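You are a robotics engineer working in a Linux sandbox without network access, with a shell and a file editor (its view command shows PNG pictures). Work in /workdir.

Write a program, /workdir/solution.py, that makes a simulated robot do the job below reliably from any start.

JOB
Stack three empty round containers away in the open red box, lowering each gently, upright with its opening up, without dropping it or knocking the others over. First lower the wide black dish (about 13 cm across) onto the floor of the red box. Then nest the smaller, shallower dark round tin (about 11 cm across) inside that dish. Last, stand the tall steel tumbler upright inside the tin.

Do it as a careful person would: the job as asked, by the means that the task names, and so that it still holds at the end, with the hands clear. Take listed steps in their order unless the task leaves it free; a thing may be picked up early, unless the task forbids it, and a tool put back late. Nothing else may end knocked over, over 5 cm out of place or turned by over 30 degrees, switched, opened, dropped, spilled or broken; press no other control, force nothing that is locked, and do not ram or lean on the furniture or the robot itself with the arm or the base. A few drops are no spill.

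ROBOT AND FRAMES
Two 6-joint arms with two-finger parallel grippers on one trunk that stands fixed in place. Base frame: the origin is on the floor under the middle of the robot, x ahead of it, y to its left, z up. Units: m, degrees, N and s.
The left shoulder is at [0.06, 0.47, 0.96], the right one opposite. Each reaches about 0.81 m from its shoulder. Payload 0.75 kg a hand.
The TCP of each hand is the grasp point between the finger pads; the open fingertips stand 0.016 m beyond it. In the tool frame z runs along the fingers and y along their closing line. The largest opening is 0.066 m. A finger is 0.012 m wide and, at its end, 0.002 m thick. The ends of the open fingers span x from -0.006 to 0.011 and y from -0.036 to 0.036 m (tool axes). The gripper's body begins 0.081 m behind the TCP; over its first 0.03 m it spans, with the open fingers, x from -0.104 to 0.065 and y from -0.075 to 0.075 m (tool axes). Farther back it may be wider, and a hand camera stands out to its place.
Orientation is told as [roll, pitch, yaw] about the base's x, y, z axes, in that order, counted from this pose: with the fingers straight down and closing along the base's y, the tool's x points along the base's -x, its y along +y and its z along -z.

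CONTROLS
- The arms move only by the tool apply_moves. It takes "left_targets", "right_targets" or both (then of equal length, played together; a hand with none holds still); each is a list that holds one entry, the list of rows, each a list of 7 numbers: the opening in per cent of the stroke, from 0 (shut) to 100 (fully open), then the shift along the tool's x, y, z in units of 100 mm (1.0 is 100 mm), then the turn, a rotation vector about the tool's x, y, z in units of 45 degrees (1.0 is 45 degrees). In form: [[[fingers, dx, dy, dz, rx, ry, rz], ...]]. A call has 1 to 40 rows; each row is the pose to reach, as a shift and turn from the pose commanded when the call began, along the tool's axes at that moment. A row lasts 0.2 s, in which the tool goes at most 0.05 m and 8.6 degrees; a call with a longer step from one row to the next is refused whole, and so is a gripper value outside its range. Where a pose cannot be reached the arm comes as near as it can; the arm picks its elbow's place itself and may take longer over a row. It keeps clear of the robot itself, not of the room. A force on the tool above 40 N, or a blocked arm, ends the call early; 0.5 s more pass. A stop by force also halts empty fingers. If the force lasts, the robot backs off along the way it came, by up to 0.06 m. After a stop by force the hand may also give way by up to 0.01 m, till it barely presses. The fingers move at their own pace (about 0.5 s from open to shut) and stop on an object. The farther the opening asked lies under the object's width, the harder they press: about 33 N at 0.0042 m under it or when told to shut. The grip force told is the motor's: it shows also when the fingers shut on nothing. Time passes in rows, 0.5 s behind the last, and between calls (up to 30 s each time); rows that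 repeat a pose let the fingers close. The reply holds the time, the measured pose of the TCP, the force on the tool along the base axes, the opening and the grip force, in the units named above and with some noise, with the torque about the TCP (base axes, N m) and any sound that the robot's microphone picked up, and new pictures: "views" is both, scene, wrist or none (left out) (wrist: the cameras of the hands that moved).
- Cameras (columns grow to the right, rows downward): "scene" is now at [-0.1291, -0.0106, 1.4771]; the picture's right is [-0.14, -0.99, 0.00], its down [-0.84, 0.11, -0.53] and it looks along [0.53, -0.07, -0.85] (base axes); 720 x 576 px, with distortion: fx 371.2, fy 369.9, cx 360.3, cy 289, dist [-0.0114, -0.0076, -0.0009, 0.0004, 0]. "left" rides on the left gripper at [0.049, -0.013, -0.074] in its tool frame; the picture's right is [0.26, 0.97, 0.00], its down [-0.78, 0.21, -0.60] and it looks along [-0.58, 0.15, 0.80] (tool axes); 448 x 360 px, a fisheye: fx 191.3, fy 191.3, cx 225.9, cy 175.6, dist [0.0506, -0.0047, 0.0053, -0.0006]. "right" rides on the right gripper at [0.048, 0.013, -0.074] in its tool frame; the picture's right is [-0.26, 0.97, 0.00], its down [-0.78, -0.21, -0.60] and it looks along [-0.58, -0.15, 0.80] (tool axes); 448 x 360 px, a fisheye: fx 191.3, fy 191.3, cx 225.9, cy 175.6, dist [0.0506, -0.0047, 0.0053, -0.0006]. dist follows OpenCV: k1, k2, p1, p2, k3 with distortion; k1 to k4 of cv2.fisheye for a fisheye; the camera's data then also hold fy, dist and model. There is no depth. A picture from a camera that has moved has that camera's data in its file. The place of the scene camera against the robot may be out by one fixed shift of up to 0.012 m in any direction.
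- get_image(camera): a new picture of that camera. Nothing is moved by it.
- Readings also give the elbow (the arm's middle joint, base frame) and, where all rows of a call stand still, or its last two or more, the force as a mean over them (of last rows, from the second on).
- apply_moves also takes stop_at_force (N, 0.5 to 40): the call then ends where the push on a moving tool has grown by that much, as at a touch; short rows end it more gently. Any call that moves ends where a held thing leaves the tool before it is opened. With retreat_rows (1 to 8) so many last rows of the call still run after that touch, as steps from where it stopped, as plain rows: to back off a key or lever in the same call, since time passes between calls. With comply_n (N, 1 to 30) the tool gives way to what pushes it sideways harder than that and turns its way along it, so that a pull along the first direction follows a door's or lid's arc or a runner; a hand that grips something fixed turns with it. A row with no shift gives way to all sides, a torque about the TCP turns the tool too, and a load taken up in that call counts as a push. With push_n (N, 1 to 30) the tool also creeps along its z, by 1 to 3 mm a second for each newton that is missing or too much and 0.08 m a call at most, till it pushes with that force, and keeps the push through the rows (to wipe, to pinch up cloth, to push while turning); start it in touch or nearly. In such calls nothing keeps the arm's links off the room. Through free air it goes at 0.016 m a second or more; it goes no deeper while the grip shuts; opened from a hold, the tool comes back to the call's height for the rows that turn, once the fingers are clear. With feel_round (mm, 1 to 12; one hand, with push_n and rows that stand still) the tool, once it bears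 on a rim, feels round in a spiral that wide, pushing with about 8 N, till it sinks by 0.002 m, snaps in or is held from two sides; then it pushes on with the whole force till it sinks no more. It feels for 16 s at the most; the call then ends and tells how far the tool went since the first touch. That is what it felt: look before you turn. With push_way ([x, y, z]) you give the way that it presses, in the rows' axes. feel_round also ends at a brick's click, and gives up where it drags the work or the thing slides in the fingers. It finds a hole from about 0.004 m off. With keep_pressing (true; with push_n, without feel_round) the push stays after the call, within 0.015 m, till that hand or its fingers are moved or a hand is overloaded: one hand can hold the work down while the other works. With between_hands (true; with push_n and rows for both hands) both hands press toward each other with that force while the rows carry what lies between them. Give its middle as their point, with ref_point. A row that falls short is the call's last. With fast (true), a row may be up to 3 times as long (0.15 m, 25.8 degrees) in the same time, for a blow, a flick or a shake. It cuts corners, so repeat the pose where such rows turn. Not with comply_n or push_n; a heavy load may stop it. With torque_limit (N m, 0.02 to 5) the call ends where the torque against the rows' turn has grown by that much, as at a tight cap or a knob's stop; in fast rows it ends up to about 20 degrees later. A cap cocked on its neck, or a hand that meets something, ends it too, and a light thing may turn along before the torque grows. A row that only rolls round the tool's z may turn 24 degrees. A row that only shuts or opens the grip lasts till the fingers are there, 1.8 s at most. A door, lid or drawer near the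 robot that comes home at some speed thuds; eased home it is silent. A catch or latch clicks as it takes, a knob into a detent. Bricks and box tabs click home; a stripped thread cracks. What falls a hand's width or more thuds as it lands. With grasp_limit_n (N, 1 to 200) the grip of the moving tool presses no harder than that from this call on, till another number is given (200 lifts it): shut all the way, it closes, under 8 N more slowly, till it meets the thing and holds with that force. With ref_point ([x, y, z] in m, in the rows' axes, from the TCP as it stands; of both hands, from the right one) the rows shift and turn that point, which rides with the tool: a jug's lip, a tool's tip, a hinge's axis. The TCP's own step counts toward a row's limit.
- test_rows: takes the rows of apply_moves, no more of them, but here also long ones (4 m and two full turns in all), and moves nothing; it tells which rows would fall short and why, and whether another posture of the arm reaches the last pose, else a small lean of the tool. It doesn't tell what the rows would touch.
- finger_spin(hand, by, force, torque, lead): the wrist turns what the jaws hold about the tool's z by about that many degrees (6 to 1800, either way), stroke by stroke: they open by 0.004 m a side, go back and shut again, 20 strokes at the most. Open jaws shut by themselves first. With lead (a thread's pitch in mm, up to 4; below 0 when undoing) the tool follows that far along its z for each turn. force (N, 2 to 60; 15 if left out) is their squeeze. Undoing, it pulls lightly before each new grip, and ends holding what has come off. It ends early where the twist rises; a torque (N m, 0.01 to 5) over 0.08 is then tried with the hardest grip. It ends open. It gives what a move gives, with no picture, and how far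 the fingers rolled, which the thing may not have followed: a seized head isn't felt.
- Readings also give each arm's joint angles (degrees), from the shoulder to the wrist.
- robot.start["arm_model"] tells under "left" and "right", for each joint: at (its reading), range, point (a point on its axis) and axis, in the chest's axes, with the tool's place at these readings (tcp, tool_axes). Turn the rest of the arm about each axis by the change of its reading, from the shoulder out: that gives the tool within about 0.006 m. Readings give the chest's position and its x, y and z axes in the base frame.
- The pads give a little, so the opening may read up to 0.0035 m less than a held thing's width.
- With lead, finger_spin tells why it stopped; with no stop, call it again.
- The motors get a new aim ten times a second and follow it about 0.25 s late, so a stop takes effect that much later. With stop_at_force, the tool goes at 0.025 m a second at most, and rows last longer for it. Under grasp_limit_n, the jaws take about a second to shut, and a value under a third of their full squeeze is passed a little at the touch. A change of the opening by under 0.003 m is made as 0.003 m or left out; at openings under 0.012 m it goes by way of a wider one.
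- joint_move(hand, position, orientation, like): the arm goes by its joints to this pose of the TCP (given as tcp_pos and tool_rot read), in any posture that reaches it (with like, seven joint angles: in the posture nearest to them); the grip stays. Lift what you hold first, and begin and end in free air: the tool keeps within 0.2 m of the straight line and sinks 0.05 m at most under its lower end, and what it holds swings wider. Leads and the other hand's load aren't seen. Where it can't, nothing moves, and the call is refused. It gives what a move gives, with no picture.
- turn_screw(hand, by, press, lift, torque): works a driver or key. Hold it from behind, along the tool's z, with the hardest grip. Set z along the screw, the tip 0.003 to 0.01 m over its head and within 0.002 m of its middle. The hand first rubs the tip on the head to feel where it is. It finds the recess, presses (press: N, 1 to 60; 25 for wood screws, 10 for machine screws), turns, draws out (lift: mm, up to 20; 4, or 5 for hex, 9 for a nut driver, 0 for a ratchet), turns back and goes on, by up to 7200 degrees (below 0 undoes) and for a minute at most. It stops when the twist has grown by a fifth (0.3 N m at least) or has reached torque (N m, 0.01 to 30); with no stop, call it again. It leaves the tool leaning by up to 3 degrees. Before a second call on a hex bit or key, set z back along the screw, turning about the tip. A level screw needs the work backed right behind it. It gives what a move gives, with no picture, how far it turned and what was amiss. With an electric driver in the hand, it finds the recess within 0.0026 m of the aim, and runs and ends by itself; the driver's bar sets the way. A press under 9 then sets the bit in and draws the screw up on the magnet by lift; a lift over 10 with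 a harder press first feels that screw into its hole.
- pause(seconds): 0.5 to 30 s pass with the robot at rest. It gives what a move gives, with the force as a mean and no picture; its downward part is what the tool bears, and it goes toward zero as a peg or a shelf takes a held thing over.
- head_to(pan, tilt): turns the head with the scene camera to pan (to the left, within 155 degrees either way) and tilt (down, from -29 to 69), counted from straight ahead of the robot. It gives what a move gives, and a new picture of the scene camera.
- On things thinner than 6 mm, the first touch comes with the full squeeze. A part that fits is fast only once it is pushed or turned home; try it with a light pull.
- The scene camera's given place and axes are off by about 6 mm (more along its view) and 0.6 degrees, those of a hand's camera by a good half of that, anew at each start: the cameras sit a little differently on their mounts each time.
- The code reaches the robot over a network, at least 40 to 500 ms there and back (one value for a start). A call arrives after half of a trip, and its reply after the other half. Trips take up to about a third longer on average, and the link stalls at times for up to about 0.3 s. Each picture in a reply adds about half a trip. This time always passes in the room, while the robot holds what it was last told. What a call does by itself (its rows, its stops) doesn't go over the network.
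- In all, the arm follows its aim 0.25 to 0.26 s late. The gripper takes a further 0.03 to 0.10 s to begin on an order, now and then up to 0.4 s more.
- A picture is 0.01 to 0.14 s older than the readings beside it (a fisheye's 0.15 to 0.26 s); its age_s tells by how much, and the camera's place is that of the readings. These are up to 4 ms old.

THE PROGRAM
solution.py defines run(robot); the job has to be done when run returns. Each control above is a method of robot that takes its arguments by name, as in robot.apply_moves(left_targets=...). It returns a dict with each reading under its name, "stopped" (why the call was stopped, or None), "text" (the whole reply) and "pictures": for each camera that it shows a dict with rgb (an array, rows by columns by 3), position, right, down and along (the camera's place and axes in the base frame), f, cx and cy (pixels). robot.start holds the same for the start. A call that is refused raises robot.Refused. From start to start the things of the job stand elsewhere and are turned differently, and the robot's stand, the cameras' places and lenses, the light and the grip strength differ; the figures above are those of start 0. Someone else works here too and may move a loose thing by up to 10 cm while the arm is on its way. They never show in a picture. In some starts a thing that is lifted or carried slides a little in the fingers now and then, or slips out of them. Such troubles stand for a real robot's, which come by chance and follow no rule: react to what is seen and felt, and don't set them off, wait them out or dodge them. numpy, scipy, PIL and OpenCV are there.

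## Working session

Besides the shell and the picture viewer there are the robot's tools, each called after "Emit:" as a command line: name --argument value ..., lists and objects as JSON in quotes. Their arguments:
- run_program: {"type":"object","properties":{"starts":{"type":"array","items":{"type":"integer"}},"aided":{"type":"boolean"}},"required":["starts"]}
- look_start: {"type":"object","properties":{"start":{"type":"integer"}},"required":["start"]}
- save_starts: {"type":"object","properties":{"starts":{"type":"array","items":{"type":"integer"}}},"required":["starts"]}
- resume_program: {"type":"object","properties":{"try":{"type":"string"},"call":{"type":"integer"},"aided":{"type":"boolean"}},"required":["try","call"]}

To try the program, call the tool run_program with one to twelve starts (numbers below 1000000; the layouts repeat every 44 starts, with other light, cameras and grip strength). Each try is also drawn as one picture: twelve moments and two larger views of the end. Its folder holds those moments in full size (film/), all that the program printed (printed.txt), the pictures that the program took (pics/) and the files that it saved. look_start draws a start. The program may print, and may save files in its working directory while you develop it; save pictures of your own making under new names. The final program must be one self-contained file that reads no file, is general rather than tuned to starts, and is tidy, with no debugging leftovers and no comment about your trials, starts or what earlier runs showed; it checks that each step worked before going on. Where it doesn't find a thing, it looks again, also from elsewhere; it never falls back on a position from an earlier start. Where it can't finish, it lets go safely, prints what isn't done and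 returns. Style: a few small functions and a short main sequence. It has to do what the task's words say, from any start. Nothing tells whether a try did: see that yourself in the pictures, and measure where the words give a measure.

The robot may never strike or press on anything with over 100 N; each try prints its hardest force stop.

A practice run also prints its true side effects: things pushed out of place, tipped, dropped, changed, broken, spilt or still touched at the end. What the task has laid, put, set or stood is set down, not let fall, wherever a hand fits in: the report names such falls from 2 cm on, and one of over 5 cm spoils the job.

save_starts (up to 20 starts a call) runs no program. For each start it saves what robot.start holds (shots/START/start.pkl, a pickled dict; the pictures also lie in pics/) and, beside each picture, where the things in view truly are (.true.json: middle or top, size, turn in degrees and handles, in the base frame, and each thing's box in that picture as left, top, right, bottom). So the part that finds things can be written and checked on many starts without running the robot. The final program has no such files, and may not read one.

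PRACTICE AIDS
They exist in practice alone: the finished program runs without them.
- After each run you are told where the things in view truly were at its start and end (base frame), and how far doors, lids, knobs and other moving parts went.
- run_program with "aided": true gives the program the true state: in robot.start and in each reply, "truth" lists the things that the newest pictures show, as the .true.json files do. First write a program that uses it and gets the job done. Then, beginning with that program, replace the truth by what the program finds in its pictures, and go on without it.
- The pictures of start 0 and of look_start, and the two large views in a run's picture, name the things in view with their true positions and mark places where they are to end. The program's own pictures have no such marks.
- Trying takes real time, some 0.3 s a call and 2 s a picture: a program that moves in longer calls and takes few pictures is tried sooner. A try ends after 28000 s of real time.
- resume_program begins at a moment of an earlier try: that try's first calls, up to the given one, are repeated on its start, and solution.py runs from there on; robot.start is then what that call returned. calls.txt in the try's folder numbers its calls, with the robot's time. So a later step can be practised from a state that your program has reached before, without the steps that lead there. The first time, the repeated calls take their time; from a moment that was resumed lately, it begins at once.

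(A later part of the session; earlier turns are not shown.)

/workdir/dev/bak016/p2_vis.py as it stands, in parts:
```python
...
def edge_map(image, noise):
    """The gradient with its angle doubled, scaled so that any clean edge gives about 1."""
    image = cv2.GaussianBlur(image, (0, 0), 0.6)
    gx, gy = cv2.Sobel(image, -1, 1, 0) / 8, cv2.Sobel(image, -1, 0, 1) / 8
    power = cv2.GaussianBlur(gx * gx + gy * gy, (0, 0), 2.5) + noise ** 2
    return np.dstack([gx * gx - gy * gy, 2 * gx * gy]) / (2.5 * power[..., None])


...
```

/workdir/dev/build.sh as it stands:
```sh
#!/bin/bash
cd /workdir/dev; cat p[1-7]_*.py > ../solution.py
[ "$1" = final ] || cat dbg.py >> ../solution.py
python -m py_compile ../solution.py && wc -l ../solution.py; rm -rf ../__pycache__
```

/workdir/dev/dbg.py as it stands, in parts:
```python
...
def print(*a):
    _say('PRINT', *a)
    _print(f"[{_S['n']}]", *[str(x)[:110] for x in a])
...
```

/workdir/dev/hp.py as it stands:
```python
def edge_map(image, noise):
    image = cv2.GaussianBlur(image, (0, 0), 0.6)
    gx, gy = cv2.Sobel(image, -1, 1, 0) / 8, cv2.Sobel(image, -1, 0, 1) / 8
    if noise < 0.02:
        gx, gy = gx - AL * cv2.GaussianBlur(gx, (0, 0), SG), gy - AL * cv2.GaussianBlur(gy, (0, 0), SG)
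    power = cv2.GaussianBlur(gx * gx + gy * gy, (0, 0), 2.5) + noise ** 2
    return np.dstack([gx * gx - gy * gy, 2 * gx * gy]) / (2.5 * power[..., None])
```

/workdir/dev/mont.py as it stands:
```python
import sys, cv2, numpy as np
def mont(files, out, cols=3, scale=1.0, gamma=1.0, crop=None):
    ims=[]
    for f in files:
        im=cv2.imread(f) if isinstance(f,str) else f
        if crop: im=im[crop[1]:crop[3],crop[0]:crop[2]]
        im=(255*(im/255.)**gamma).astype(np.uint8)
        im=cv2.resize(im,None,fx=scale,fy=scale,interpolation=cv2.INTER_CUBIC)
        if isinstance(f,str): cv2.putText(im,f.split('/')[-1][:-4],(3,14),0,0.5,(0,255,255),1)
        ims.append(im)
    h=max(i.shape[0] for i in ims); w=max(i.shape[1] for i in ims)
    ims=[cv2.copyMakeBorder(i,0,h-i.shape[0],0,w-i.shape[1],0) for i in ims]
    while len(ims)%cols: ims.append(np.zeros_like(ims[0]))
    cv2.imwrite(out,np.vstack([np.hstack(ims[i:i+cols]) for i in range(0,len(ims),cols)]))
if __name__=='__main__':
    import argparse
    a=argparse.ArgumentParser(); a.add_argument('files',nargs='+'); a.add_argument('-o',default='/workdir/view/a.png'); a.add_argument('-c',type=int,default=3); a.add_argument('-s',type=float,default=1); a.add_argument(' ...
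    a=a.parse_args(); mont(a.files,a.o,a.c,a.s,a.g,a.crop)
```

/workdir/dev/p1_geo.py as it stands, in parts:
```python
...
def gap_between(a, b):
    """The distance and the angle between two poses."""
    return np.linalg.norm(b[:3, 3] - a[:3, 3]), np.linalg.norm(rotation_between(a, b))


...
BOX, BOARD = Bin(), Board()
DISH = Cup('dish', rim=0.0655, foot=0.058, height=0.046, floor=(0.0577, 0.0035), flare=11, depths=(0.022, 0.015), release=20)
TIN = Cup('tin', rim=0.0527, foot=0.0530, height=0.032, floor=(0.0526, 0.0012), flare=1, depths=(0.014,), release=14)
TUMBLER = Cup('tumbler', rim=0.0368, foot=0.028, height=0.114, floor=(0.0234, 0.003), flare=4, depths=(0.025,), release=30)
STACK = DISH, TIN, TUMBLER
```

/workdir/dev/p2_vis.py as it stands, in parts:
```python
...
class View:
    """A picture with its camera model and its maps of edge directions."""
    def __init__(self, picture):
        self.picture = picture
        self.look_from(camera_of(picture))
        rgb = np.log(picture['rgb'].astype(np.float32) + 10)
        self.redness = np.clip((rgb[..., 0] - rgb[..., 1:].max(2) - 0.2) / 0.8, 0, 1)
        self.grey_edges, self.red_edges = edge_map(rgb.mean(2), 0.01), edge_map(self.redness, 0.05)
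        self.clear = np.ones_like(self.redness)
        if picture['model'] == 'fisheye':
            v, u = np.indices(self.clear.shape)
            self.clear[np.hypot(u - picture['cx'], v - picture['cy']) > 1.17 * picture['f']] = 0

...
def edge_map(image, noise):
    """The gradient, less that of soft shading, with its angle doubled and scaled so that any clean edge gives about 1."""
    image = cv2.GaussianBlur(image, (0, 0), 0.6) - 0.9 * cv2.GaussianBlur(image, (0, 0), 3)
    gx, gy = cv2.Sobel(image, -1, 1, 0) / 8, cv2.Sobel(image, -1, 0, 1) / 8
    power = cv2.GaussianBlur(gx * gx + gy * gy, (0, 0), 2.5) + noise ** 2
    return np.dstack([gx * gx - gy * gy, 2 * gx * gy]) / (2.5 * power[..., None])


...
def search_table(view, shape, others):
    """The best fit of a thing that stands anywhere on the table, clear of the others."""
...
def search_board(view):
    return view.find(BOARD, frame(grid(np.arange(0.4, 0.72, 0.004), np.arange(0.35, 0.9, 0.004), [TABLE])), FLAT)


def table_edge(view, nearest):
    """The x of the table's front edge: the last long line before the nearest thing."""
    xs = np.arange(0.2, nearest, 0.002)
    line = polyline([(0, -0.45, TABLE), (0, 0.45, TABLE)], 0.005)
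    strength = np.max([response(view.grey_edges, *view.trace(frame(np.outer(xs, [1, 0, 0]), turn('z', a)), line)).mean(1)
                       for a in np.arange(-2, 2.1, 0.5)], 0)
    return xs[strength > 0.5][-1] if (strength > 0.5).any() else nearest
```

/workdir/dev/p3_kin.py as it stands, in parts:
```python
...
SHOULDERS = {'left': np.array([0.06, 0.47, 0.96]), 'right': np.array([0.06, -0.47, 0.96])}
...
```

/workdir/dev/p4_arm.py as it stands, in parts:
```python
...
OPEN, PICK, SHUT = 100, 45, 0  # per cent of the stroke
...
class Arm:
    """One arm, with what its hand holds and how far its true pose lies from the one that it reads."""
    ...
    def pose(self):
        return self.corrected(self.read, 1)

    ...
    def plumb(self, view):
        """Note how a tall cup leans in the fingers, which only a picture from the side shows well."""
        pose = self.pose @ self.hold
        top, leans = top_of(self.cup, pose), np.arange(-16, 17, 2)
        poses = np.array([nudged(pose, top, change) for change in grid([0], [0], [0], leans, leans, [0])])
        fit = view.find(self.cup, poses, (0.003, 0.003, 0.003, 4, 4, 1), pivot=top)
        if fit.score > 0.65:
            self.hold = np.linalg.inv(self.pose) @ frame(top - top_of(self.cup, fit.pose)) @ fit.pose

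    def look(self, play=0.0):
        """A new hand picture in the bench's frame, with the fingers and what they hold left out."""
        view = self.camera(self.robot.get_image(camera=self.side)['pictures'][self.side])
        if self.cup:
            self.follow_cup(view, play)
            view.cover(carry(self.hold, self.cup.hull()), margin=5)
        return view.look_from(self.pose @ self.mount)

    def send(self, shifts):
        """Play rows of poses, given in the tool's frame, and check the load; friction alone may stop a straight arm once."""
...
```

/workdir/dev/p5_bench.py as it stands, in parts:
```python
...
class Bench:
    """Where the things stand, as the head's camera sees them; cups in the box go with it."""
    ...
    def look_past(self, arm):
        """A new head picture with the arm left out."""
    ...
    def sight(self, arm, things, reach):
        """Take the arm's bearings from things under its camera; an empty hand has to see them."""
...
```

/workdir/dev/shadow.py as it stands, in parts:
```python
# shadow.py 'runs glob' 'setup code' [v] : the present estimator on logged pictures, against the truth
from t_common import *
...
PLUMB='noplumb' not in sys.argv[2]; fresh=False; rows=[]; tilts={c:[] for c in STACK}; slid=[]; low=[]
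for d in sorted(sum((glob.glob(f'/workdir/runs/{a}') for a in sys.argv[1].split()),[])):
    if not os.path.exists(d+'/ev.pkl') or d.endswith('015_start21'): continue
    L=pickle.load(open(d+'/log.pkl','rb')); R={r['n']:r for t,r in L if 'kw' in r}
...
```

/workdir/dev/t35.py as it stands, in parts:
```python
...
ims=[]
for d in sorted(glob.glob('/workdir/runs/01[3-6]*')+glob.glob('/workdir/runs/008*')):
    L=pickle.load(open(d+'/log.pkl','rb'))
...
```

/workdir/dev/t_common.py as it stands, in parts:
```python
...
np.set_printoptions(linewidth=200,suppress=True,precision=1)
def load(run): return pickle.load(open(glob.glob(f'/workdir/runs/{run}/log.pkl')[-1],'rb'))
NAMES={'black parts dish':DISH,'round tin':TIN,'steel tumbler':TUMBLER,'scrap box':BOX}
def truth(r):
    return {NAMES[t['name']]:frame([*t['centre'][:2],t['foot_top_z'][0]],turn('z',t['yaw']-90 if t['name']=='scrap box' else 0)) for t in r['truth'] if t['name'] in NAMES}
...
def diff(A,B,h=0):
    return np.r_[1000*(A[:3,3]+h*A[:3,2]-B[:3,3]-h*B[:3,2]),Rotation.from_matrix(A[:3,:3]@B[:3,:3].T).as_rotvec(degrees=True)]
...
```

```bash
cd /workdir/dev; export OMP_NUM_THREADS=1; cat > t38.py <<'EOF'
# survey scores on the first parked-arm head picture of each run
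from t_common import *
import t_common; exec(sys.argv[1],vars(t_common))
R=[];N=[]
for d in sorted(glob.glob('/workdir/runs/01[3-9]*')+glob.glob('/workdir/runs/02*')+glob.glob('/workdir/runs/008*')):
    L=pickle.load(open(d+'/log.pkl','rb')); r=([r for t,r in L if t in('head_to','survey')]+[None])[0]
    if r is None or not r.get('truth'): continue
    T=truth(r); v=View(r['pictures']['scene']); P={}; row=[]; s=d[14:].replace('_start','/')
    for sh in(BOX,DISH,TIN,TUMBLER):
        f=search_table(v,sh,list(P.items())); P[sh]=f.pose; e=diff(f.pose,T[sh]) if sh in T else np.full(6,99)
        if not (np.hypot(*e[:2])<32 and (sh is not BOX or abs((e[5]+90)%180-90)<3)): print(s,'BAD',sh.name,round(f.score,2),e)
        row+=[f.score]+([search_table(v,sh,list(P.items())).score] if sh is not BOX else [])
    b=search_board(v); R.append(row+[b.score,b.pose[0,3]-table_edge(v,min(p[0,3] for p in P.values()))]); N.append(s)
R=np.array(R)
for j,nm in enumerate(['box','dish','dish2nd','tin','tin2nd','tum','tum2nd','board','edge']):
    o=np.argsort(R[:,j]*(-1 if '2nd' in nm else 1))[:4]; print(nm,*[f'{N[i]}:{R[i,j]:.2f}' for i in o],'median %.2f max %.2f'%(np.median(R[:,j]),R[:,j].max()))
EOF
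(python t38.py pass > /tmp/a.txt & python t38.py "AL=0;SG=3;exec(open('hp.py').read())" > /tmp/b.txt; wait); cat /tmp/a.txt; echo OLD; cat /tmp/b.txt
```

```text
014/6 BAD red box 0.71 [  7.3  -4.   -0.    0.   -0.  176.8]
box 013/5:0.63 014/5:0.63 008/106:0.66 017/11:0.70 median 0.90 max 0.96
dish 017/11:0.78 014/5:0.79 013/5:0.79 015/35:0.84 median 0.91 max 0.96
dish2nd 017/37:0.57 017/8:0.56 008/105:0.55 016/37:0.55 median 0.50 max 0.57
tin 014/5:0.76 014/12:0.78 013/5:0.79 016/25:0.80 median 0.85 max 0.92
tin2nd 016/25:0.83 014/9:0.54 016/36:0.54 017/39:0.53 median 0.47 max 0.83
tum 014/12:0.67 013/2:0.68 008/100:0.69 014/2:0.69 median 0.84 max 0.94
tum2nd 014/19:0.58 013/0:0.56 008/107:0.56 014/9:0.55 median 0.46 max 0.58
board 016/36:0.42 017/20:0.68 013/2:0.69 015/28:0.71 median 0.77 max 0.86
edge 016/36:0.20 016/30:0.22 014/19:0.22 013/0:0.22 median 0.23 max 0.24
OLD
014/6 BAD red box 0.78 [  7.5  -3.7  -0.    0.   -0.  176.8]
box 017/11:0.75 014/6:0.78 013/5:0.79 014/5:0.80 median 0.94 max 0.98
dish 017/11:0.82 014/5:0.84 013/5:0.86 015/35:0.87 median 0.92 max 0.96
dish2nd 017/37:0.64 016/37:0.62 015/10:0.61 017/11:0.60 median 0.51 max 0.64
tin 016/36:0.78 014/6:0.78 015/23:0.78 016/30:0.79 median 0.83 max 0.91
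tin2nd 015/28:0.55 014/9:0.54 016/36:0.54 013/5:0.53 median 0.49 max 0.55
tum 008/101:0.64 014/6:0.65 017/13:0.65 013/2:0.66 median 0.80 max 0.94
tum2nd 013/0:0.59 014/19:0.58 014/9:0.55 015/35:0.53 median 0.48 max 0.59
board 016/36:0.39 017/20:0.68 013/2:0.70 014/2:0.72 median 0.79 max 0.88
edge 016/36:0.20 016/30:0.21 014/19:0.22 017/37:0.22 median 0.23 max 0.24
```

```bash
cd /workdir/dev; export OMP_NUM_THREADS=1; grep -n -A6 "^def edge_map" p2_vis.py; cat > t39.py <<'EOF'
from t_common import *
L=load('016_start25'); r=[r for t,r in L if t=='head_to'][0]; v=View(r['pictures']['scene']); P={}
for sh in (BOX,DISH,TIN):
    f=search_table(v,sh,list(P.items())); P[sh]=f.pose; print(sh.name,round(f.score,2),f.count,1000*f.pose[:3,3])
g=search_table(v,TIN,list(P.items())); print('second',round(g.score,2),g.count,1000*g.pose[:3,3])
EOF
python t39.py
```

```text
132:def edge_map(image, noise):
133-    """The gradient, less that of soft shading, with its angle doubled and scaled so that any clean edge gives about 1."""
134-    image = cv2.GaussianBlur(image, (0, 0), 0.6) - 0.9 * cv2.GaussianBlur(image, (0, 0), 3)
135-    gx, gy = cv2.Sobel(image, -1, 1, 0) / 8, cv2.Sobel(image, -1, 0, 1) / 8
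136-    power = cv2.GaussianBlur(gx * gx + gy * gy, (0, 0), 2.5) + noise ** 2
137-    return np.dstack([gx * gx - gy * gy, 2 * gx * gy]) / (2.5 * power[..., None])
138-
red box 0.95 158 [432.6 -90.8 750. ]
dish 0.94 142 [ 410.8 -323.2  750. ]
tin 0.8 159 [572.1 125.  750. ]
second 0.83 48 [ 527.6 -197.3  750. ]
```

```bash
cd /workdir/dev; export OMP_NUM_THREADS=1; python - <<'EOF'
s=open('p2_vis.py').read()
s=s.replace('''    """The gradient, less that of soft shading, with its angle doubled and scaled so that any clean edge gives about 1."""
    image = cv2.GaussianBlur(image, (0, 0), 0.6) - 0.9 * cv2.GaussianBlur(image, (0, 0), 3)
''','''    """The gradient with its angle doubled, scaled so that any clean edge gives about 1."""
    image = cv2.GaussianBlur(image, (0, 0), 0.6)
''')
s=s.replace('''        self.grey_edges, self.red_edges = edge_map(rgb.mean(2), 0.01), edge_map(self.redness, 0.05)
''','''        unshaded = rgb.mean(2) - 0.9 * cv2.GaussianBlur(rgb.mean(2), (0, 0), 3)
        self.grey_edges, self.red_edges = edge_map(unshaded, 0.01), edge_map(self.redness, 0.05)
''')
open('p2_vis.py','w').write(s)
EOF
cat > t40.py <<'EOF'
# replay the logged looks through the present code: lowest scores by kind of fit, and what plumb does
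from t_common import *
import os
SH={s.name:s for s in (BOX,*STACK)}
F=[]; f0=View.find
def find(v,shape,*a,**k):
    o=f0(v,shape,*a,**k); F.append((shape,o)); return o
View.find=find
S=collections.defaultdict(list); tilt=lambda p:np.degrees(np.arccos(min(1,p[2,2])))
for d in sorted(sum((glob.glob(f'/workdir/runs/{a}') for a in sys.argv[1].split()),[])):
    if not os.path.exists(d+'/ev.pkl') or d.endswith('015_start21'): continue
    L=pickle.load(open(d+'/log.pkl','rb')); R={r['n']:r for t,r in L if 'kw' in r}; nm=d[15:].replace('_start','/')
    class Rb:
        start=L[0][1]
        def get_image(s,**k): return R[s.n]
        apply_moves=get_image
    rb=Rb(); arms={h:Arm(rb,h) for h in SHOULDERS}; b=Bench(rb); b.alarm=lambda t:None; fresh=False
    for e in pickle.load(open(d+'/ev.pkl','rb')):
        a=arms[e[1]]
        if e[0]=='cup': a.cup=SH.get(e[2]); a.hold=e[3]; fresh=True; continue
        if e[2] not in R: break
        rb.n,a.grip=e[2:4]; F.clear(); g0=a.hold
        try:
            if e[0]=='send': a.send(np.eye(4)[None])
            elif e[0]=='look': a.look(play=.008*fresh) if a.cup or a.grip==OPEN else None; fresh=fresh and not a.cup
            elif e[0]=='watch':
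                if a.cup is TUMBLER:
                    a.plumb(b.look_past(a)); T=[t for t in R[rb.n]['truth'] if t['name']=='steel tumbler']; f=F[-1][1]
                    print(nm,rb.n,'plumb %.2f n%d'%(f.score,f.count),'true',T[0]['tilt'] if T else None,'before %.0f fit %.0f change %.0f'%(tilt(a.pose@g0),tilt(f.pose),gap_between(g0,a.hold)[1]),'sd',np.sqrt(np.diag(f.covariance))[3:5])
                continue
            else: b.poses={SH[k]:p for k,p in e[6].items()}; b.sight(a,[SH[k] for k in e[4]],e[5])
        except Mishap: pass
        first=True
        for sh,f in F:
            if isinstance(sh,Fingers): S['fingers'].append((f.score,nm,rb.n))
            elif sh is a.cup:
                if first: S['kept '+sh.name].append((f.score,nm,rb.n)); k=f.score
                else: S['kept-slid '+sh.name].append((k-f.score,nm,rb.n))
                first=False
            else: S['sight '+sh.name].append((f.score,nm,rb.n))
for k,v in sorted(S.items()): print(k,*[f'{n}:{c}={s:.2f}' for s,n,c in sorted(v)[:5]],'median %.2f'%np.median([x[0] for x in v]))
EOF
(python t40.py '015* 016*' > /tmp/a.txt & python t40.py '017*' > /tmp/b.txt; wait); cat /tmp/a.txt /tmp/b.txt
```

```text
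15/10 132 plumb 1.00 n45 true 2 before 1 fit 1 change 2 sd [1.6 2.1]
15/22 206 plumb 0.69 n39 true 3 before 2 fit 8 change 6 sd [1.9 2.3]
15/23 131 plumb 0.93 n48 true 1 before 1 fit 2 change 1 sd [1.7 2.2]
15/28 127 plumb 0.76 n73 true 2 before 0 fit 3 change 3 sd [1.2 1.7]
15/35 128 plumb 0.90 n113 true 1 before 2 fit 1 change 2 sd [0.8 1. ]
16/21 132 plumb 0.96 n67 true 1 before 1 fit 2 change 3 sd [1.2 1.4]
16/21 177 plumb 0.80 n54 true 1 before 1 fit 3 change 4 sd [1.6 2.3]
16/25 227 plumb 0.97 n74 true 11 before 1 fit 10 change 11 sd [1.1 1.5]
16/30 129 plumb 0.94 n68 true 4 before 2 fit 2 change 3 sd [1.1 1.4]
16/34 130 plumb 0.93 n41 true 1 before 0 fit 2 change 2 sd [1.7 2.2]
16/36 167 plumb 0.75 n84 true 3 before 1 fit 3 change 3 sd [1.1 1.4]
16/36 220 plumb 0.99 n46 true 4 before 1 fit 5 change 6 sd [1.7 2.5]
16/36 229 plumb 0.78 n72 true 4 before 5 fit 4 change 4 sd [1.1 2.1]
16/4 152 plumb 0.93 n71 true 1 before 1 fit 4 change 4 sd [1.1 1.7]
16/7 134 plumb 0.78 n84 true 1 before 1 fit 1 change 1 sd [1.  1.4]
16/7 180 plumb 0.83 n108 true 2 before 1 fit 3 change 3 sd [0.9 1.1]
fingers 15/23:110=0.71 16/25:252=0.77 15/28:9=0.80 15/28:10=0.81 16/4:9=0.81 median 0.90
kept dish 15/28:46=0.49 15/28:33=0.60 15/28:42=0.62 15/28:35=0.64 15/28:39=0.65 median 0.81
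kept tin 16/4:118=0.70 16/34:78=0.71 16/4:109=0.71 16/4:113=0.73 15/22:119=0.73 median 0.86
kept tumbler 15/22:207=0.34 16/4:161=0.47 16/4:156=0.48 16/4:153=0.50 15/28:131=0.52 median 0.80
kept-slid dish 16/25:30=-0.11 15/28:35=-0.09 16/25:40=-0.07 16/25:32=-0.07 16/25:36=-0.07 median -0.01
kept-slid tin 16/25:136=-0.08 16/4:106=-0.07 16/25:144=-0.05 16/21:88=-0.04 16/36:78=-0.03 median -0.00
kept-slid tumbler 15/22:207=-0.41 16/21:178=-0.28 16/21:133=-0.21 16/21:130=-0.20 16/25:231=-0.18 median -0.01
sight dish 16/7:23=0.24 15/22:24=0.28 16/25:23=0.84 16/4:47=0.85 16/4:26=0.85 median 0.91
sight red box 16/36:230=0.00 16/36:224=0.54 16/34:88=0.77 16/36:232=0.79 16/25:231=0.81 median 0.95
sight tin 16/34:71=0.77 15/22:104=0.77 16/37:120=0.80 15/23:74=0.83 15/28:69=0.83 median 0.93
sight tumbler 16/25:215=0.76 16/36:153=0.77 16/7:168=0.77 16/25:213=0.79 16/21:119=0.80 median 0.90
17/11 144 plumb 0.77 n82 true 8 before 8 fit 1 change 8 sd [1.2 2. ]
17/13 130 plumb 0.92 n71 true 1 before 2 fit 2 change 2 sd [1.1 1.4]
17/20 132 plumb 0.86 n63 true 1 before 1 fit 3 change 4 sd [1.3 2. ]
17/3 145 plumb 0.81 n47 true 2 before 3 fit 6 change 6 sd [1.8 2.2]
17/37 190 plumb 0.84 n51 true 1 before 2 fit 10 change 8 sd [1.7 2.2]
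17/39 127 plumb 0.96 n64 true 1 before 0 fit 2 change 2 sd [1.2 2. ]
17/41 187 plumb 0.90 n73 true 3 before 2 fit 5 change 5 sd [1.  1.4]
17/41 197 plumb 0.90 n13 true 4 before 7 fit 5 change 5 sd [2.6 2.1]
17/41 247 plumb 0.92 n75 true 2 before 1 fit 2 change 2 sd [1.2 1.1]
17/8 142 plumb 0.98 n48 true 1 before 1 fit 6 change 6 sd [1.7 2.4]
fingers 17/41:77=0.77 17/13:109=0.79 17/3:77=0.79 17/3:169=0.80 17/39:9=0.80 median 0.91
kept dish 17/37:101=0.69 17/37:109=0.70 17/37:96=0.73 17/8:50=0.73 17/37:105=0.74 median 0.81
kept tin 17/3:93=0.62 17/39:79=0.73 17/3:104=0.75 17/39:81=0.75 17/3:95=0.76 median 0.84
kept tumbler 17/8:144=0.44 17/37:192=0.44 17/20:137=0.52 17/20:141=0.52 17/39:129=0.53 median 0.77
kept-slid dish 17/13:45=-0.08 17/37:105=-0.07 17/20:33=-0.05 17/37:101=-0.05 17/37:109=-0.04 median -0.01
kept-slid tin 17/13:89=-0.10 17/11:89=-0.10 17/3:95=-0.04 17/13:85=-0.04 17/13:93=-0.03 median -0.00
kept-slid tumbler 17/8:144=-0.41 17/37:192=-0.39 17/11:149=-0.26 17/11:141=-0.25 17/3:153=-0.24 median -0.02
sight dish 17/37:28=0.27 17/11:23=0.31 17/8:29=0.87 17/39:26=0.88 17/41:22=0.88 median 0.93
sight red box 17/41:55=0.81 17/39:17=0.83 17/39:39=0.87 17/37:101=0.87 17/3:10=0.89 median 0.96
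sight tin 17/3:86=0.70 17/20:74=0.79 17/13:71=0.80 17/41:129=0.83 17/37:134=0.84 median 0.91
sight tumbler 17/8:121=0.25 17/8:130=0.79 17/41:235=0.82 17/41:233=0.82 17/8:128=0.84 median 0.88
```

```bash
cd /workdir/dev; sed -i 's/        if fit.score > 0.65:/        if fit.score > 0.85 and fit.count > 60:/' p4_arm.py; grep -n "0.85" p4_arm.py; awk -F'[][]' '$2>=122 && $2<=169' ../runs/017_start11/trace.txt | cut -c1-215; python - <<'EOF'
from t_common import *
for d in sorted(glob.glob('/workdir/runs/01[4-7]*')):
    L=pickle.load(open(d+'/log.pkl','rb')); last={}; out=[]
    for t,r in L:
        if t!='apply_moves': continue
        k=list(r['kw'])[0]; h=k.split('_')[0]; g=r['kw'][k][0][-1][0]; w=r[h+'_grip_width']
        if g==0:
            if h in last and abs(w-last[h])>.0008: out.append(f"{r['n']}:{1000*last[h]:.1f}>{1000*w:.1f}")
            last[h]=w
        else: last.pop(h,None)
    if out: print(d[14:],*out)
EOF
```

```text
97:        if fit.score > 0.85 and fit.count > 60:
[122] SURVEY red box [ 469.1 -267.9] off [17.1 -4.9] tumbler [400.8 127.1] off [19.8  4.1] dish [ 488.2 -269.5] off [13.2 -4.5] tin [ 492.1 -266.7] off [15.1 -1.7] yaw -177.88 edge 0.32 board [557.5 549.8]
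[122] PICK right tumbler [365.2 123.0 855.0] tooltilt 30.24 stretch 567.14 cl -35.51 q [ 60.0  66.0  36.0  14.0  51.0 144.0] cpu 0.07
[124]  go r [365.2 123.0 934.4] calls 2 off [ 0.5  0.1  2.2  0.2 -0.1  0.1] lean 0.00
[125]  grip 45 w 30.10 moved [-0.6  0.3 -1.8]
[127]   sight r tumbler 0.98 72 seen [-5.4 -4.8  6.1 -0.4  0.4 -0.0] err [20.9 -2.8 -4.4  0.5  1.7  0.9]
[129]  go r [365.2 123.0 910.0] calls 2 off [-0.2  0.6 -1.4 -0.5  0.2  0.2] lean 0.00
[130]   sight r tumbler 0.85 117 seen [  8.6   3.1 -14.1  -2.5   4.7  -0.0] err [12.7 -4.9  0.4 -1.4 -0.5  0.9]
[135]  lower to 0.00 got 0.85 calls 5 off [ 0.8 -0.2] w 30.10 tau -2.94
[136]  grip 0 w 4.50 moved [-0.6  0.6  0.0]
[138]   hold 0.88 0.85 change [ 2.1  2.7  0.4 -2.5  1.2 -0.3] held true-est (box axes) [-0.4  4.8 -3.2] tilt true 5 est 2.72 w 4.20
[140]  go r [ 366.6  123.9 1003.9] calls 2 off [-1.2 -0.7  2.1  0.0 -0.1 -0.1] lean 3.25
[141]   hold 0.83 1.00 change [ 0.0 -0.2 -0.2 -0.1  0.1 -0.0] held true-est (box axes) [-0.9  5.8 -3.3] tilt true 7 est 5.90 w 4.20
[141] PLACE BOX [-23.1  -0.4   8.7] right tumbler [ 459.2 -274.9  864.2] tooltilt 28.71 stretch 412.59 cl 18.68 q [14.0 34.0 91.0 35.0 55.0 76.0] dip 0.00
[143]  go r [ 459.2 -274.9 1002.5] calls 2 off [ 0.2  0.1  1.2  1.1  0.0 -0.1] lean 0.00
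[145]   plumb change [1.9 4.5 1.2] held true-est (box axes) [-3.3  2.5 -1.6] tilt true 8 est 5.95 w 4.20
[146]   hold 0.93 0.83 change [-0.8 -0.0 -2.1 -0.3 -0.0 -0.0] held true-est (box axes) [-1.8  0.7 -2.5] tilt true 8 est 5.87 w 4.20
[146]   sight r red box 1.00 30 seen [ 6.4 -1.8 -5.0 -0.1 -1.4  1.2] err [10.2 -2.9  3.3 -0.7  0.7  0.3] held true-est (box axes) [-5.3  2.9 -4.7] tilt true 8 est 6.85 w 4.20
[148]  lower to 115.00 got 115.25 calls 2 off [-0.9  0.3] w 4.20 tau -1.95 held true-est (box axes) [-7.0  2.6 -5.7] tilt true 2 est 0.36 w 4.20
[149]   hold 0.95 0.94 change [ 0.0 -0.1 -0.7 -0.1  0.0 -0.0] held true-est (box axes) [-6.1  2.9 -6.6] tilt true 2 est 1.04 w 4.20
[149]   sight r red box 0.98 41 seen [-2.6  3.3 -4.1 -0.2 -1.0  1.1] err [10.3 -4.1  4.1 -0.8  1.0 -0.4] held true-est (box axes) [-6.1  1.2 -7.3] tilt true 2 est 1.12 w 4.20
[153]  lower to 65.00 got 64.97 calls 4 off [-0.1  1.6] w 4.20 tau -2.17 held true-est (box axes) [-7.2  0.3 -6.6] tilt true 2 est 0.25 w 4.20
[154]   hold 0.97 0.97 change [ 0.1  0.0 -0.3 -0.1  0.0 -0.0] held true-est (box axes) [-6.0  0.5 -7.4] tilt true 2 est 0.88 w 4.20
[161]  lower to -15.00 got 9.46 calls 7 off [2.2 1.6] w 4.20 tau -6.27 held true-est (box axes) [-8.1  0.1 -6.6] tilt true 1 est 0.80 w 4.20
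[162]  grip 30 w 20.20 moved [0.0 0.1 0.4]
[164]  go r [ 462.8 -272.0  900.4] calls 2 off [ 0.1  0.8  0.2 -0.1  0.3  0.2] lean 0.00
[166]  go r [ 464.2 -270.4  914.8] calls 1 off [-1.8 -0.6 -0.6  0.0 -0.0  0.1] lean 0.00
[167]  grip 100 w 65.60 moved [ 0.3 -0.1  1.4]
[167] LEFT tumbler 0.97 13.06
[168]   sight r red box 0.98 74 seen [-6.4  1.1  4.1 -2.7 -2.4 -0.6] err [13.8 -5.0  1.0  0.3  1.5 -0.3]
[168] CHECK tumbler True 0.80 111 top in box [-30.2  -3.4  16.4] tilt 0.25 true [-34.2  -3.7  12.0] 0
[169]  go r [ 280.0 -580.0 1080.0] calls 1 off [-5.7  0.9 -0.7  0.4 -0.9 -0.6] lean 0.00
[169] PRINT The dish, the tin and the tumbler are stacked in the box.
016_start25 221:5.3>3.4
016_start36 212:8.5>6.2
017_start41 191:7.7>5.0
```

```bash
cd /workdir/dev; ./build.sh; OMP_NUM_THREADS=1 python mock.py 2>&1 | tail -2; python -c "
print([44*k+l for k,l in zip([23,57,112,230,480,910,1500,3100,5200,8800,13000,20000],[14,15,16,17,18,24,26,27,29,31,32,33])])"
```

```text
1147 ../solution.py
Not stacked: dish, tin, tumbler.
350
[1026, 2523, 4944, 10137, 21138, 40064, 66026, 136427, 228829, 387231, 572032, 880033]
```

Emit:
run_program --starts '[1026,2523,4944,10137,21138,40064,66026,136427,228829,387231,572032,880033]' --aided true

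```text
start 1026: the program ran to its end; ended at 461 s after 243 calls; force stops 0; side effects: none; picture: runs/018_start1026/film.png
truly, at the start (base frame, m): black parts dish middle [0.56, -0.386, 0.773], turned -82.0 degrees; scrap box middle [0.472, -0.116, 0.812], turned -133.0 degrees; round tin middle [0.422, 0.109, 0.766], turned 78.0 degrees; steel tumbler middle [0.571, 0.247, 0.807], turned -81.0 degrees
truly, at the end (base frame, m): black parts dish middle [0.469, -0.115, 0.777], turned -93.0 degrees; scrap box middle [0.472, -0.116, 0.813], turned -133.0 degrees; round tin middle [0.47, -0.116, 0.774], turned 14.0 degrees; steel tumbler middle [0.469, -0.116, 0.819], turned -154.0 degrees
truly, parts that move: cooler motor shaft turns from 0 (shut) to 360 (open) degrees: -0 at the start, -0 to -0 on the way, -0 at the end; tester dial turns from 0 (shut) to 110 (open) degrees: 0 at the start, 0 to 0 on the way, 0 at the end
[243] The dish, the tin and the tumbler are stacked in the box.

start 2523: the program ran to its end; ended at 504 s after 269 calls; force stops 0; side effects: none; picture: runs/018_start2523/film.png
truly, at the start (base frame, m): black parts dish middle [0.489, -0.38, 0.773], turned 167.0 degrees; scrap box middle [0.487, -0.119, 0.812], turned -80.0 degrees; round tin middle [0.365, 0.155, 0.766], turned 10.0 degrees; steel tumbler middle [0.514, 0.187, 0.807], turned 14.0 degrees
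truly, at the end (base frame, m): black parts dish middle [0.491, -0.118, 0.777], turned -53.0 degrees; scrap box middle [0.487, -0.12, 0.813], turned -80.0 degrees; round tin middle [0.492, -0.117, 0.774], turned -19.0 degrees; steel tumbler middle [0.49, -0.119, 0.819], turned 26.0 degrees
truly, parts that move: cooler motor shaft turns from 0 (shut) to 360 (open) degrees: -0 at the start, -0 to -0 on the way, -0 at the end; tester dial turns from 0 (shut) to 110 (open) degrees: 0 at the start, 0 to 0 on the way, 0 at the end
[123] Starting afresh: the fingers did not get the wall of the tin.
[269] The dish, the tin and the tumbler are stacked in the box.

start 4944: the program ran to its end; ended at 420 s after 243 calls; force stops 0; side effects: none; picture: runs/018_start4944/film.png
truly, at the start (base frame, m): black parts dish middle [0.447, -0.386, 0.773], turned -1.0 degrees; scrap box middle [0.506, -0.17, 0.812], turned 0.0 degrees; round tin middle [0.493, 0.152, 0.766], turned 0.0 degrees; steel tumbler middle [0.484, 0.28, 0.807], turned -120.0 degrees
truly, at the end (base frame, m): black parts dish middle [0.511, -0.166, 0.777], turned 113.0 degrees; scrap box middle [0.508, -0.169, 0.813], turned 0.0 degrees; round tin middle [0.512, -0.164, 0.774], turned 38.0 degrees; steel tumbler middle [0.516, -0.167, 0.819], turned -128.0 degrees
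truly, parts that move: tester dial turns from 0 (shut) to 110 (open) degrees: 0 at the start, 0 to 0 on the way, 0 at the end; cooler motor shaft turns from 0 (shut) to 360 (open) degrees: -0 at the start, -0 to -0 on the way, -0 at the end
[243] The dish, the tin and the tumbler are stacked in the box.

start 10137: the program ran to its end; ended at 335 s after 156 calls; force stops 0; side effects: none; picture: runs/018_start10137/film.png
truly, at the start (base frame, m): black parts dish middle [0.387, -0.308, 0.773], turned -28.0 degrees; scrap box middle [0.416, -0.014, 0.812], turned 77.0 degrees; round tin middle [0.406, 0.235, 0.766], turned 164.0 degrees; steel tumbler middle [0.533, 0.259, 0.807], turned 179.0 degrees
truly, at the end (base frame, m): black parts dish middle [0.396, -0.013, 0.777], turned -133.0 degrees; scrap box middle [0.416, -0.015, 0.813], turned 77.0 degrees; round tin middle [0.397, -0.014, 0.774], turned 137.0 degrees; steel tumbler middle [0.397, -0.02, 0.819], turned 173.0 degrees
truly, parts that move: cooler motor shaft turns from 0 (shut) to 360 (open) degrees: -0 at the start, -0 to -0 on the way, -0 at the end; tester dial turns from 0 (shut) to 110 (open) degrees: 0 at the start, 0 to 0 on the way, 0 at the end
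[156] The dish, the tin and the tumbler are stacked in the box.

start 21138: the program ran to its end; ended at 520 s after 252 calls; force stops 0; side effects: none; picture: runs/018_start21138/film.png
truly, at the start (base frame, m): black parts dish middle [0.607, -0.408, 0.773], turned -128.0 degrees; scrap box middle [0.518, -0.198, 0.812], turned 86.0 degrees; round tin middle [0.486, 0.064, 0.766], turned -104.0 degrees; steel tumbler middle [0.597, 0.194, 0.807], turned -7.0 degrees
truly, at the end (base frame, m): black parts dish middle [0.496, -0.194, 0.777], turned 37.0 degrees; scrap box middle [0.518, -0.198, 0.813], turned 86.0 degrees; round tin middle [0.494, -0.194, 0.774], turned 59.0 degrees; steel tumbler middle [0.497, -0.195, 0.819], turned -12.0 degrees
truly, parts that move: cooler motor shaft turns from 0 (shut) to 360 (open) degrees: -0 at the start, -0 to -0 on the way, -0 at the end; tester dial turns from 0 (shut) to 110 (open) degrees: 0 at the start, 0 to 0 on the way, 0 at the end
[252] The dish, the tin and the tumbler are stacked in the box.

start 40064: the program ran to its end; ended at 440 s after 216 calls; force stops 0; side effects: none; picture: runs/018_start40064/film.png
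truly, at the start (base frame, m): black parts dish middle [0.516, -0.549, 0.773], turned -49.0 degrees; scrap box middle [0.451, -0.276, 0.812], turned -53.0 degrees; round tin middle [0.457, -0.03, 0.766], turned -109.0 degrees; steel tumbler middle [0.482, 0.181, 0.807], turned -154.0 degrees
truly, at the end (base frame, m): black parts dish middle [0.459, -0.272, 0.777], turned -47.0 degrees; scrap box middle [0.451, -0.276, 0.813], turned -53.0 degrees; round tin middle [0.46, -0.271, 0.774], turned -102.0 degrees; steel tumbler middle [0.459, -0.276, 0.819], turned -137.0 degrees
truly, parts that move: tester dial turns from 0 (shut) to 110 (open) degrees: 0 at the start, 0 to 0 on the way, 0 at the end; cooler motor shaft turns from 0 (shut) to 360 (open) degrees: -0 at the start, -0 to -0 on the way, -0 at the end
[30] Starting afresh: the fingers did not get the wall of the dish.
[216] The dish, the tin and the tumbler are stacked in the box.

start 66026: the program ran to its end; ended at 310 s after 156 calls; force stops 0; side effects: none; picture: runs/018_start66026/film.png
truly, at the start (base frame, m): black parts dish middle [0.506, -0.239, 0.773], turned -112.0 degrees; scrap box middle [0.454, -0.004, 0.812], turned -97.0 degrees; round tin middle [0.469, 0.164, 0.766], turned -92.0 degrees; steel tumbler middle [0.5, 0.366, 0.807], turned 159.0 degrees
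truly, at the end (base frame, m): black parts dish middle [0.443, -0.001, 0.777], turned -102.0 degrees; scrap box middle [0.454, -0.005, 0.813], turned -97.0 degrees; round tin middle [0.445, -0.001, 0.774], turned -38.0 degrees; steel tumbler middle [0.449, -0.003, 0.819], turned -172.0 degrees
truly, parts that move: cooler motor shaft turns from 0 (shut) to 360 (open) degrees: -0 at the start, -0 to -0 on the way, -0 at the end; tester dial turns from 0 (shut) to 110 (open) degrees: 0 at the start, 0 to 0 on the way, 0 at the end
[156] The dish, the tin and the tumbler are stacked in the box.

start 136427: the program ran to its end; ended at 370 s after 173 calls; force stops 0; side effects: none; picture: runs/018_start136427/film.png
truly, at the start (base frame, m): black parts dish middle [0.368, -0.419, 0.773], turned -179.0 degrees; scrap box middle [0.389, -0.142, 0.812], turned -10.0 degrees; round tin middle [0.346, 0.136, 0.766], turned 4.0 degrees; steel tumbler middle [0.486, 0.079, 0.807], turned -40.0 degrees
truly, at the end (base frame, m): black parts dish middle [0.391, -0.141, 0.777], turned 38.0 degrees; scrap box middle [0.389, -0.142, 0.813], turned -10.0 degrees; round tin middle [0.391, -0.139, 0.774], turned 90.0 degrees; steel tumbler middle [0.394, -0.139, 0.819], turned 65.0 degrees
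truly, parts that move: cooler motor shaft turns from 0 (shut) to 360 (open) degrees: -0 at the start, -0 to -0 on the way, -0 at the end; tester dial turns from 0 (shut) to 110 (open) degrees: 0 at the start, 0 to 0 on the way, 0 at the end
[76] Starting afresh: the right hand does not see the tin.
[173] The dish, the tin and the tumbler are stacked in the box.

start 228829: the program ran to its end; ended at 370 s after 200 calls; force stops 0; side effects: none; picture: runs/018_start228829/film.png
truly, at the start (base frame, m): black parts dish middle [0.463, -0.25, 0.773], turned 100.0 degrees; scrap box middle [0.443, -0.061, 0.812], turned -82.0 degrees; round tin middle [0.378, 0.235, 0.766], turned -17.0 degrees; steel tumbler middle [0.549, 0.255, 0.807], turned -63.0 degrees
truly, at the end (base frame, m): black parts dish middle [0.44, -0.062, 0.777], turned 37.0 degrees; scrap box middle [0.443, -0.061, 0.813], turned -82.0 degrees; round tin middle [0.442, -0.062, 0.774], turned -37.0 degrees; steel tumbler middle [0.443, -0.068, 0.819], turned -47.0 degrees
truly, parts that move: cooler motor shaft turns from 0 (shut) to 360 (open) degrees: -0 at the start, -0 to -0 on the way, -0 at the end; tester dial turns from 0 (shut) to 110 (open) degrees: 0 at the start, 0 to 0 on the way, 0 at the end; test switch turns from -25 (shut) to 25 (open) degrees: -25 at the start, -25 to -25 on the way, -25 at the end
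[200] The dish, the tin and the tumbler are stacked in the box.

start 387231: the program ran to its end; ended at 481 s after 221 calls; force stops 0; side effects: none; picture: runs/018_start387231/film.png
truly, at the start (base frame, m): black parts dish middle [0.547, -0.488, 0.773], turned 22.0 degrees; scrap box middle [0.488, -0.232, 0.812], turned -87.0 degrees; round tin middle [0.47, -0.074, 0.766], turned -5.0 degrees; steel tumbler middle [0.519, 0.155, 0.807], turned 68.0 degrees
truly, at the end (base frame, m): black parts dish middle [0.524, -0.229, 0.777], turned 150.0 degrees; scrap box middle [0.489, -0.231, 0.813], turned -87.0 degrees; round tin middle [0.526, -0.229, 0.774], turned -21.0 degrees; steel tumbler middle [0.527, -0.233, 0.819], turned 33.0 degrees
truly, parts that move: cooler motor shaft turns from 0 (shut) to 360 (open) degrees: -0 at the start, -0 to -0 on the way, -0 at the end; tester dial turns from 0 (shut) to 110 (open) degrees: 0 at the start, 0 to 0 on the way, 0 at the end
[38] Starting afresh: the red box seems to have moved.
[82] Starting afresh: the fingers did not get the wall of the tin.
[221] The dish, the tin and the tumbler are stacked in the box.

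start 572032: the program ran to its end; ended at 408 s after 205 calls; force stops 1, the hardest at 40 N; side effects: none; picture: runs/018_start572032/film.png
truly, at the start (base frame, m): black parts dish middle [0.431, -0.46, 0.773], turned -72.0 degrees; scrap box middle [0.571, -0.276, 0.812], turned 89.0 degrees; round tin middle [0.523, -0.032, 0.766], turned -24.0 degrees; steel tumbler middle [0.528, 0.147, 0.807], turned -25.0 degrees
truly, at the end (base frame, m): black parts dish middle [0.548, -0.279, 0.777], turned 128.0 degrees; scrap box middle [0.571, -0.276, 0.813], turned 89.0 degrees; round tin middle [0.547, -0.28, 0.774], turned 113.0 degrees; steel tumbler middle [0.545, -0.283, 0.819], turned -70.0 degrees
truly, parts that move: cooler motor shaft turns from 0 (shut) to 360 (open) degrees: -0 at the start, -0 to -0 on the way, -0 at the end; tester dial turns from 0 (shut) to 110 (open) degrees: 0 at the start, 0 to 0 on the way, 0 at the end
73 stopped in row 3 (right hand): the force on the tool passed its limit 
[205] The dish, the tin and the tumbler are stacked in the box.

start 880033: the program ran to its end; ended at 455 s after 211 calls; force stops 0; side effects: none; picture: runs/018_start880033/film.png
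truly, at the start (base frame, m): black parts dish middle [0.482, -0.541, 0.773], turned -167.0 degrees; scrap box middle [0.507, -0.26, 0.812], turned 86.0 degrees; round tin middle [0.352, -0.047, 0.766], turned 5.0 degrees; steel tumbler middle [0.46, 0.129, 0.807], turned 168.0 degrees
truly, at the end (base frame, m): black parts dish middle [0.502, -0.263, 0.777], turned -28.0 degrees; scrap box middle [0.507, -0.262, 0.813], turned 86.0 degrees; round tin middle [0.501, -0.262, 0.774], turned -160.0 degrees; steel tumbler middle [0.5, -0.26, 0.819], turned 19.0 degrees
truly, parts that move: cooler motor shaft turns from 0 (shut) to 360 (open) degrees: -0 at the start, -0 to -0 on the way, -0 at the end; tester dial turns from 0 (shut) to 110 (open) degrees: 0 at the start, 0 to 0 on the way, 0 at the end
[24] Starting afresh: the right hand does not see the dish.
[211] The dish, the tin and the tumbler are stacked in the box.
```

```bash
cd /workdir/dev; python summ.py '018*' | cut -c1-200 | grep -v "^  \[[0-9]*\][lr].[a-z]* *$"; grep -h "plumb" ../runs/018*/trace.txt | grep -v "change \[ *-*0.0 *-*0.0 *-*0.0\]" | cut -c1-140
```

```text
018_start10137 
  [19]r.dish B cl10 s582 (-1,-3,14 t0/6) z-8 tau-6 L0.74/-5.66 CT0.88 
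  [68]l.tin B cl7 s587 (2,-2,1 t9/11) z18 tau-5 L0.87/0.06 CT0.89 
  [109]l.tumbler B cl16 s546 (1,-0,-1 t1/1) z4 tau-6 L0.77/6.59 CT0.71
018_start1026 
  [19]r.dish B cl11 s558 (5,2,2 t0/0) z-2 tau-6 L0.85/-4.22 CT0.91 
  [65]r.tin T s324 (-6,15,-5 t0/0) z5 tau-5 L0.89/6.83 
  [110]r.tin B cl12 s549 (-4,3,3 t0/5) z2 tau-6 L0.97/7. CT0.96 
  [155]l.tumbler T s497 (4,11,3 t0/0) z-3 tau-5 L0.78/-0.75 
  [199]r.tumbler B cl17 s498 (-1,-0,-1 t1/0) z4 tau-5 L0.92/5.41 CT0.82
018_start136427 
  [18]r.dish B cl14 s380 (1,-3,7 t0/1) z-9 tau-7 L0.79/-6.96 CT0.78 
  [67]r.tin <76: the right hand does not see the tin.> 
  [81]r.tin B cl12 s440 (0,0,2 t0/5) z3 tau-5 L0.86/2.56 CT0.90 
  [128]r.tumbler B cl19 s526 (-1,-1,1 t1/1) z2 tau-6 L0.82/4.54 CT0.80
018_start21138 
  [20]r.dish B cl15 s578 (-0,0,6 t0/5) z-1 tau-8 L0.64/3.81 CT0.78 
  [67]l.tin T s524 (-4,-5,-1 t0/0) z0 tau-6 L0.89/3.05 
  [110]r.tin B cl11 s538 (-0,0,2 t1/5) z4 tau-6 L0.86/2.8 CT0.91 
  [159]l.tumbler T s533 (-13,-8,3 t1/1) z-3 tau-6 L0.88/3.7 
  [207]r.tumbler B cl17 s465 (-2,0,-1 t2/1) z5 tau-6 L0.78/7.6 CT0.77
018_start228829 
  [19]r.dish B cl11 s495 (1,1,1 t0/1) z-1 tau-6 L0.85/5.59 CT0.93 
  [64]l.tin T s461 (1,2,-2 t0/0) z2 tau-7 L0.91/3.2 
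  [107]r.tin B cl6 s502 (2,-2,6 t0/8) z2 tau-6 L0.8/4.6 CT0.95 
  [154]l.tumbler B cl26 s567 (-0,-1,0 t0/1) z3 tau-6 L0.89/5.26 CT0.86
018_start2523 
  [19]r.dish B cl12 s472 (1,3,-1 t0/1) z-0 tau-6 L0.96/0.96 CT0.93 
  [66]l.tin T s522 (-4,2,-1 t0/0) z1 tau-5 L0.9/3.6 
  [110]r.tin <123: the fingers did not get the wall of the> 
  [129]r.tin B cl10 s539 (-2,2,2 t1/5) z4 tau-6 L0.86/3.99 CT0.94 
  [178]l.tumbler T s527 (2,1,3 t0/1) z-4 tau-6 L0.82/-1.24 
  [226]r.tumbler B cl38 s521 (3,2,-1 t2/0) z5 tau-6 L0.75/8.06 CT0.79
018_start387231 
  [18]r.dish B cl13 s406 <38: the red box seems to have moved.> B cl11 s431 (-2,-1,8 t0/1) z-9 tau-6 L0.78/0.77 CT0.82 
  [70]r.tin <82: the fingers did not get the wall of the> 
  [88]r.tin B cl5 s448 (-7,1,2 t3/5) z4 tau-4 L0.72/2.34 CT0.88 
  [131]l.tumbler T s531 (-5,12,2 t0/0) z-2 tau-5 L0.83/-0.43 
  [177]r.tumbler B cl41 s478 (-1,4,-1 t0/1) z4 tau-7 L0.75/6.1 CT0.78
018_start40064 
  [18]r.dish <30: the fingers did not get the wall of the> 
  [36]r.dish B cl15 s350 (4,2,3 t0/0) z-4 tau-5 L0.86/-0.91 CT0.83 
  [80]r.tin B cl9 s418 (0,-0,5 t0/4) z-0 tau-6 L0.83/3.11 CT0.90 
  [124]l.tumbler T s534 (4,-4,3 t0/1) z-3 tau-6 L0.79/-4.26 
  [171]r.tumbler B cl42 s398 (6,2,2 t1/1) z1 tau-5 L0.65/4.57 CT0.76
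018_start4944 
  [18]r.dish B cl12 s502 (2,-2,4 t0/1) z-5 tau-8 L0.84/1.42 CT0.87 
  [63]l.tin T s522 (2,4,-1 t0/0) z1 tau-6 L0.8/-3.22 
  [106]r.tin B cl13 s535 (-1,1,2 t1/5) z4 tau-5 L0.89/0.73 CT0.88 
  [151]l.tumbler T s533 (3,-0,2 t1/1) z-2 tau-6 L0.84/-0.05 
  [197]r.tumbler B cl20 s494 (5,-1,1 t2/1) z3 tau-6 L0.8/5.33 CT0.77
018_start572032 
  [20]r.dish B cl10 s577 (1,0,16 t3/11) z-3 tau-5 L0.58/0.58 CT0.74 
  [67]r.tin B cl9 s557 (-3,2,7 t1/8) z2 tau-6 L0.8/-1.7 CT0.94 
  [115]l.tumbler T s533 (0,-11,2 t0/1) z-2 tau-8 L0.85/0.97 
  [160]r.tumbler B cl19 s512 (-4,-4,4 t0/0) z-0 tau-6 L0.68/3.01 CT0.68
018_start66026 
  [21]r.dish B cl13 s553 (8,2,2 t0/0) z-2 tau-6 L0.75/-1.02 CT0.84 
  [66]l.tin B cl8 s567 (1,1,1 t2/5) z6 tau-6 L0.83/4.93 CT0.95 
  [111]l.tumbler B cl32 s563 (2,-1,-2 t2/2) z5 tau-6 L0.9/9.19 CT0.86
018_start880033 
  [18]r.dish <24: the right hand does not see the dish.> 
  [28]r.dish B cl13 s565 (3,-2,0 t0/0) z-0 tau-6 L0.66/1.12 CT0.81 
  [72]r.tin B cl13 s497 (-0,-1,4 t0/5) z2 tau-7 L0.85/3.01 CT0.92 
  [120]l.tumbler T s531 (-5,3,2 t0/0) z-2 tau-7 L0.84/-0.89 
  [167]r.tumbler B cl41 s533 (-3,1,1 t1/0) z2 tau-6 L0.85/8.22 CT0.85
[129]   plumb change [-0.9  2.1  0.1] held true-est (box axes) [-3.4 -2.8  5.0] tilt true 0 est 2.40 w 3.30
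[150]   plumb change [ 0.8  2.2 -0.2] held true-est (box axes) [-8.1 12.2  1.7] tilt true 1 est 1.99 w 2.20
[217]   plumb change [ 0.0  4.1 -0.3] held true-est (box axes) [ 3.4 -3.6  2.8] tilt true 1 est 3.32 w 3.40
[131]   plumb change [1.5 1.0 0.3] held true-est (box axes) [ 5.8  6.9 -0.5] tilt true 2 est 4.01 w 3.20
```

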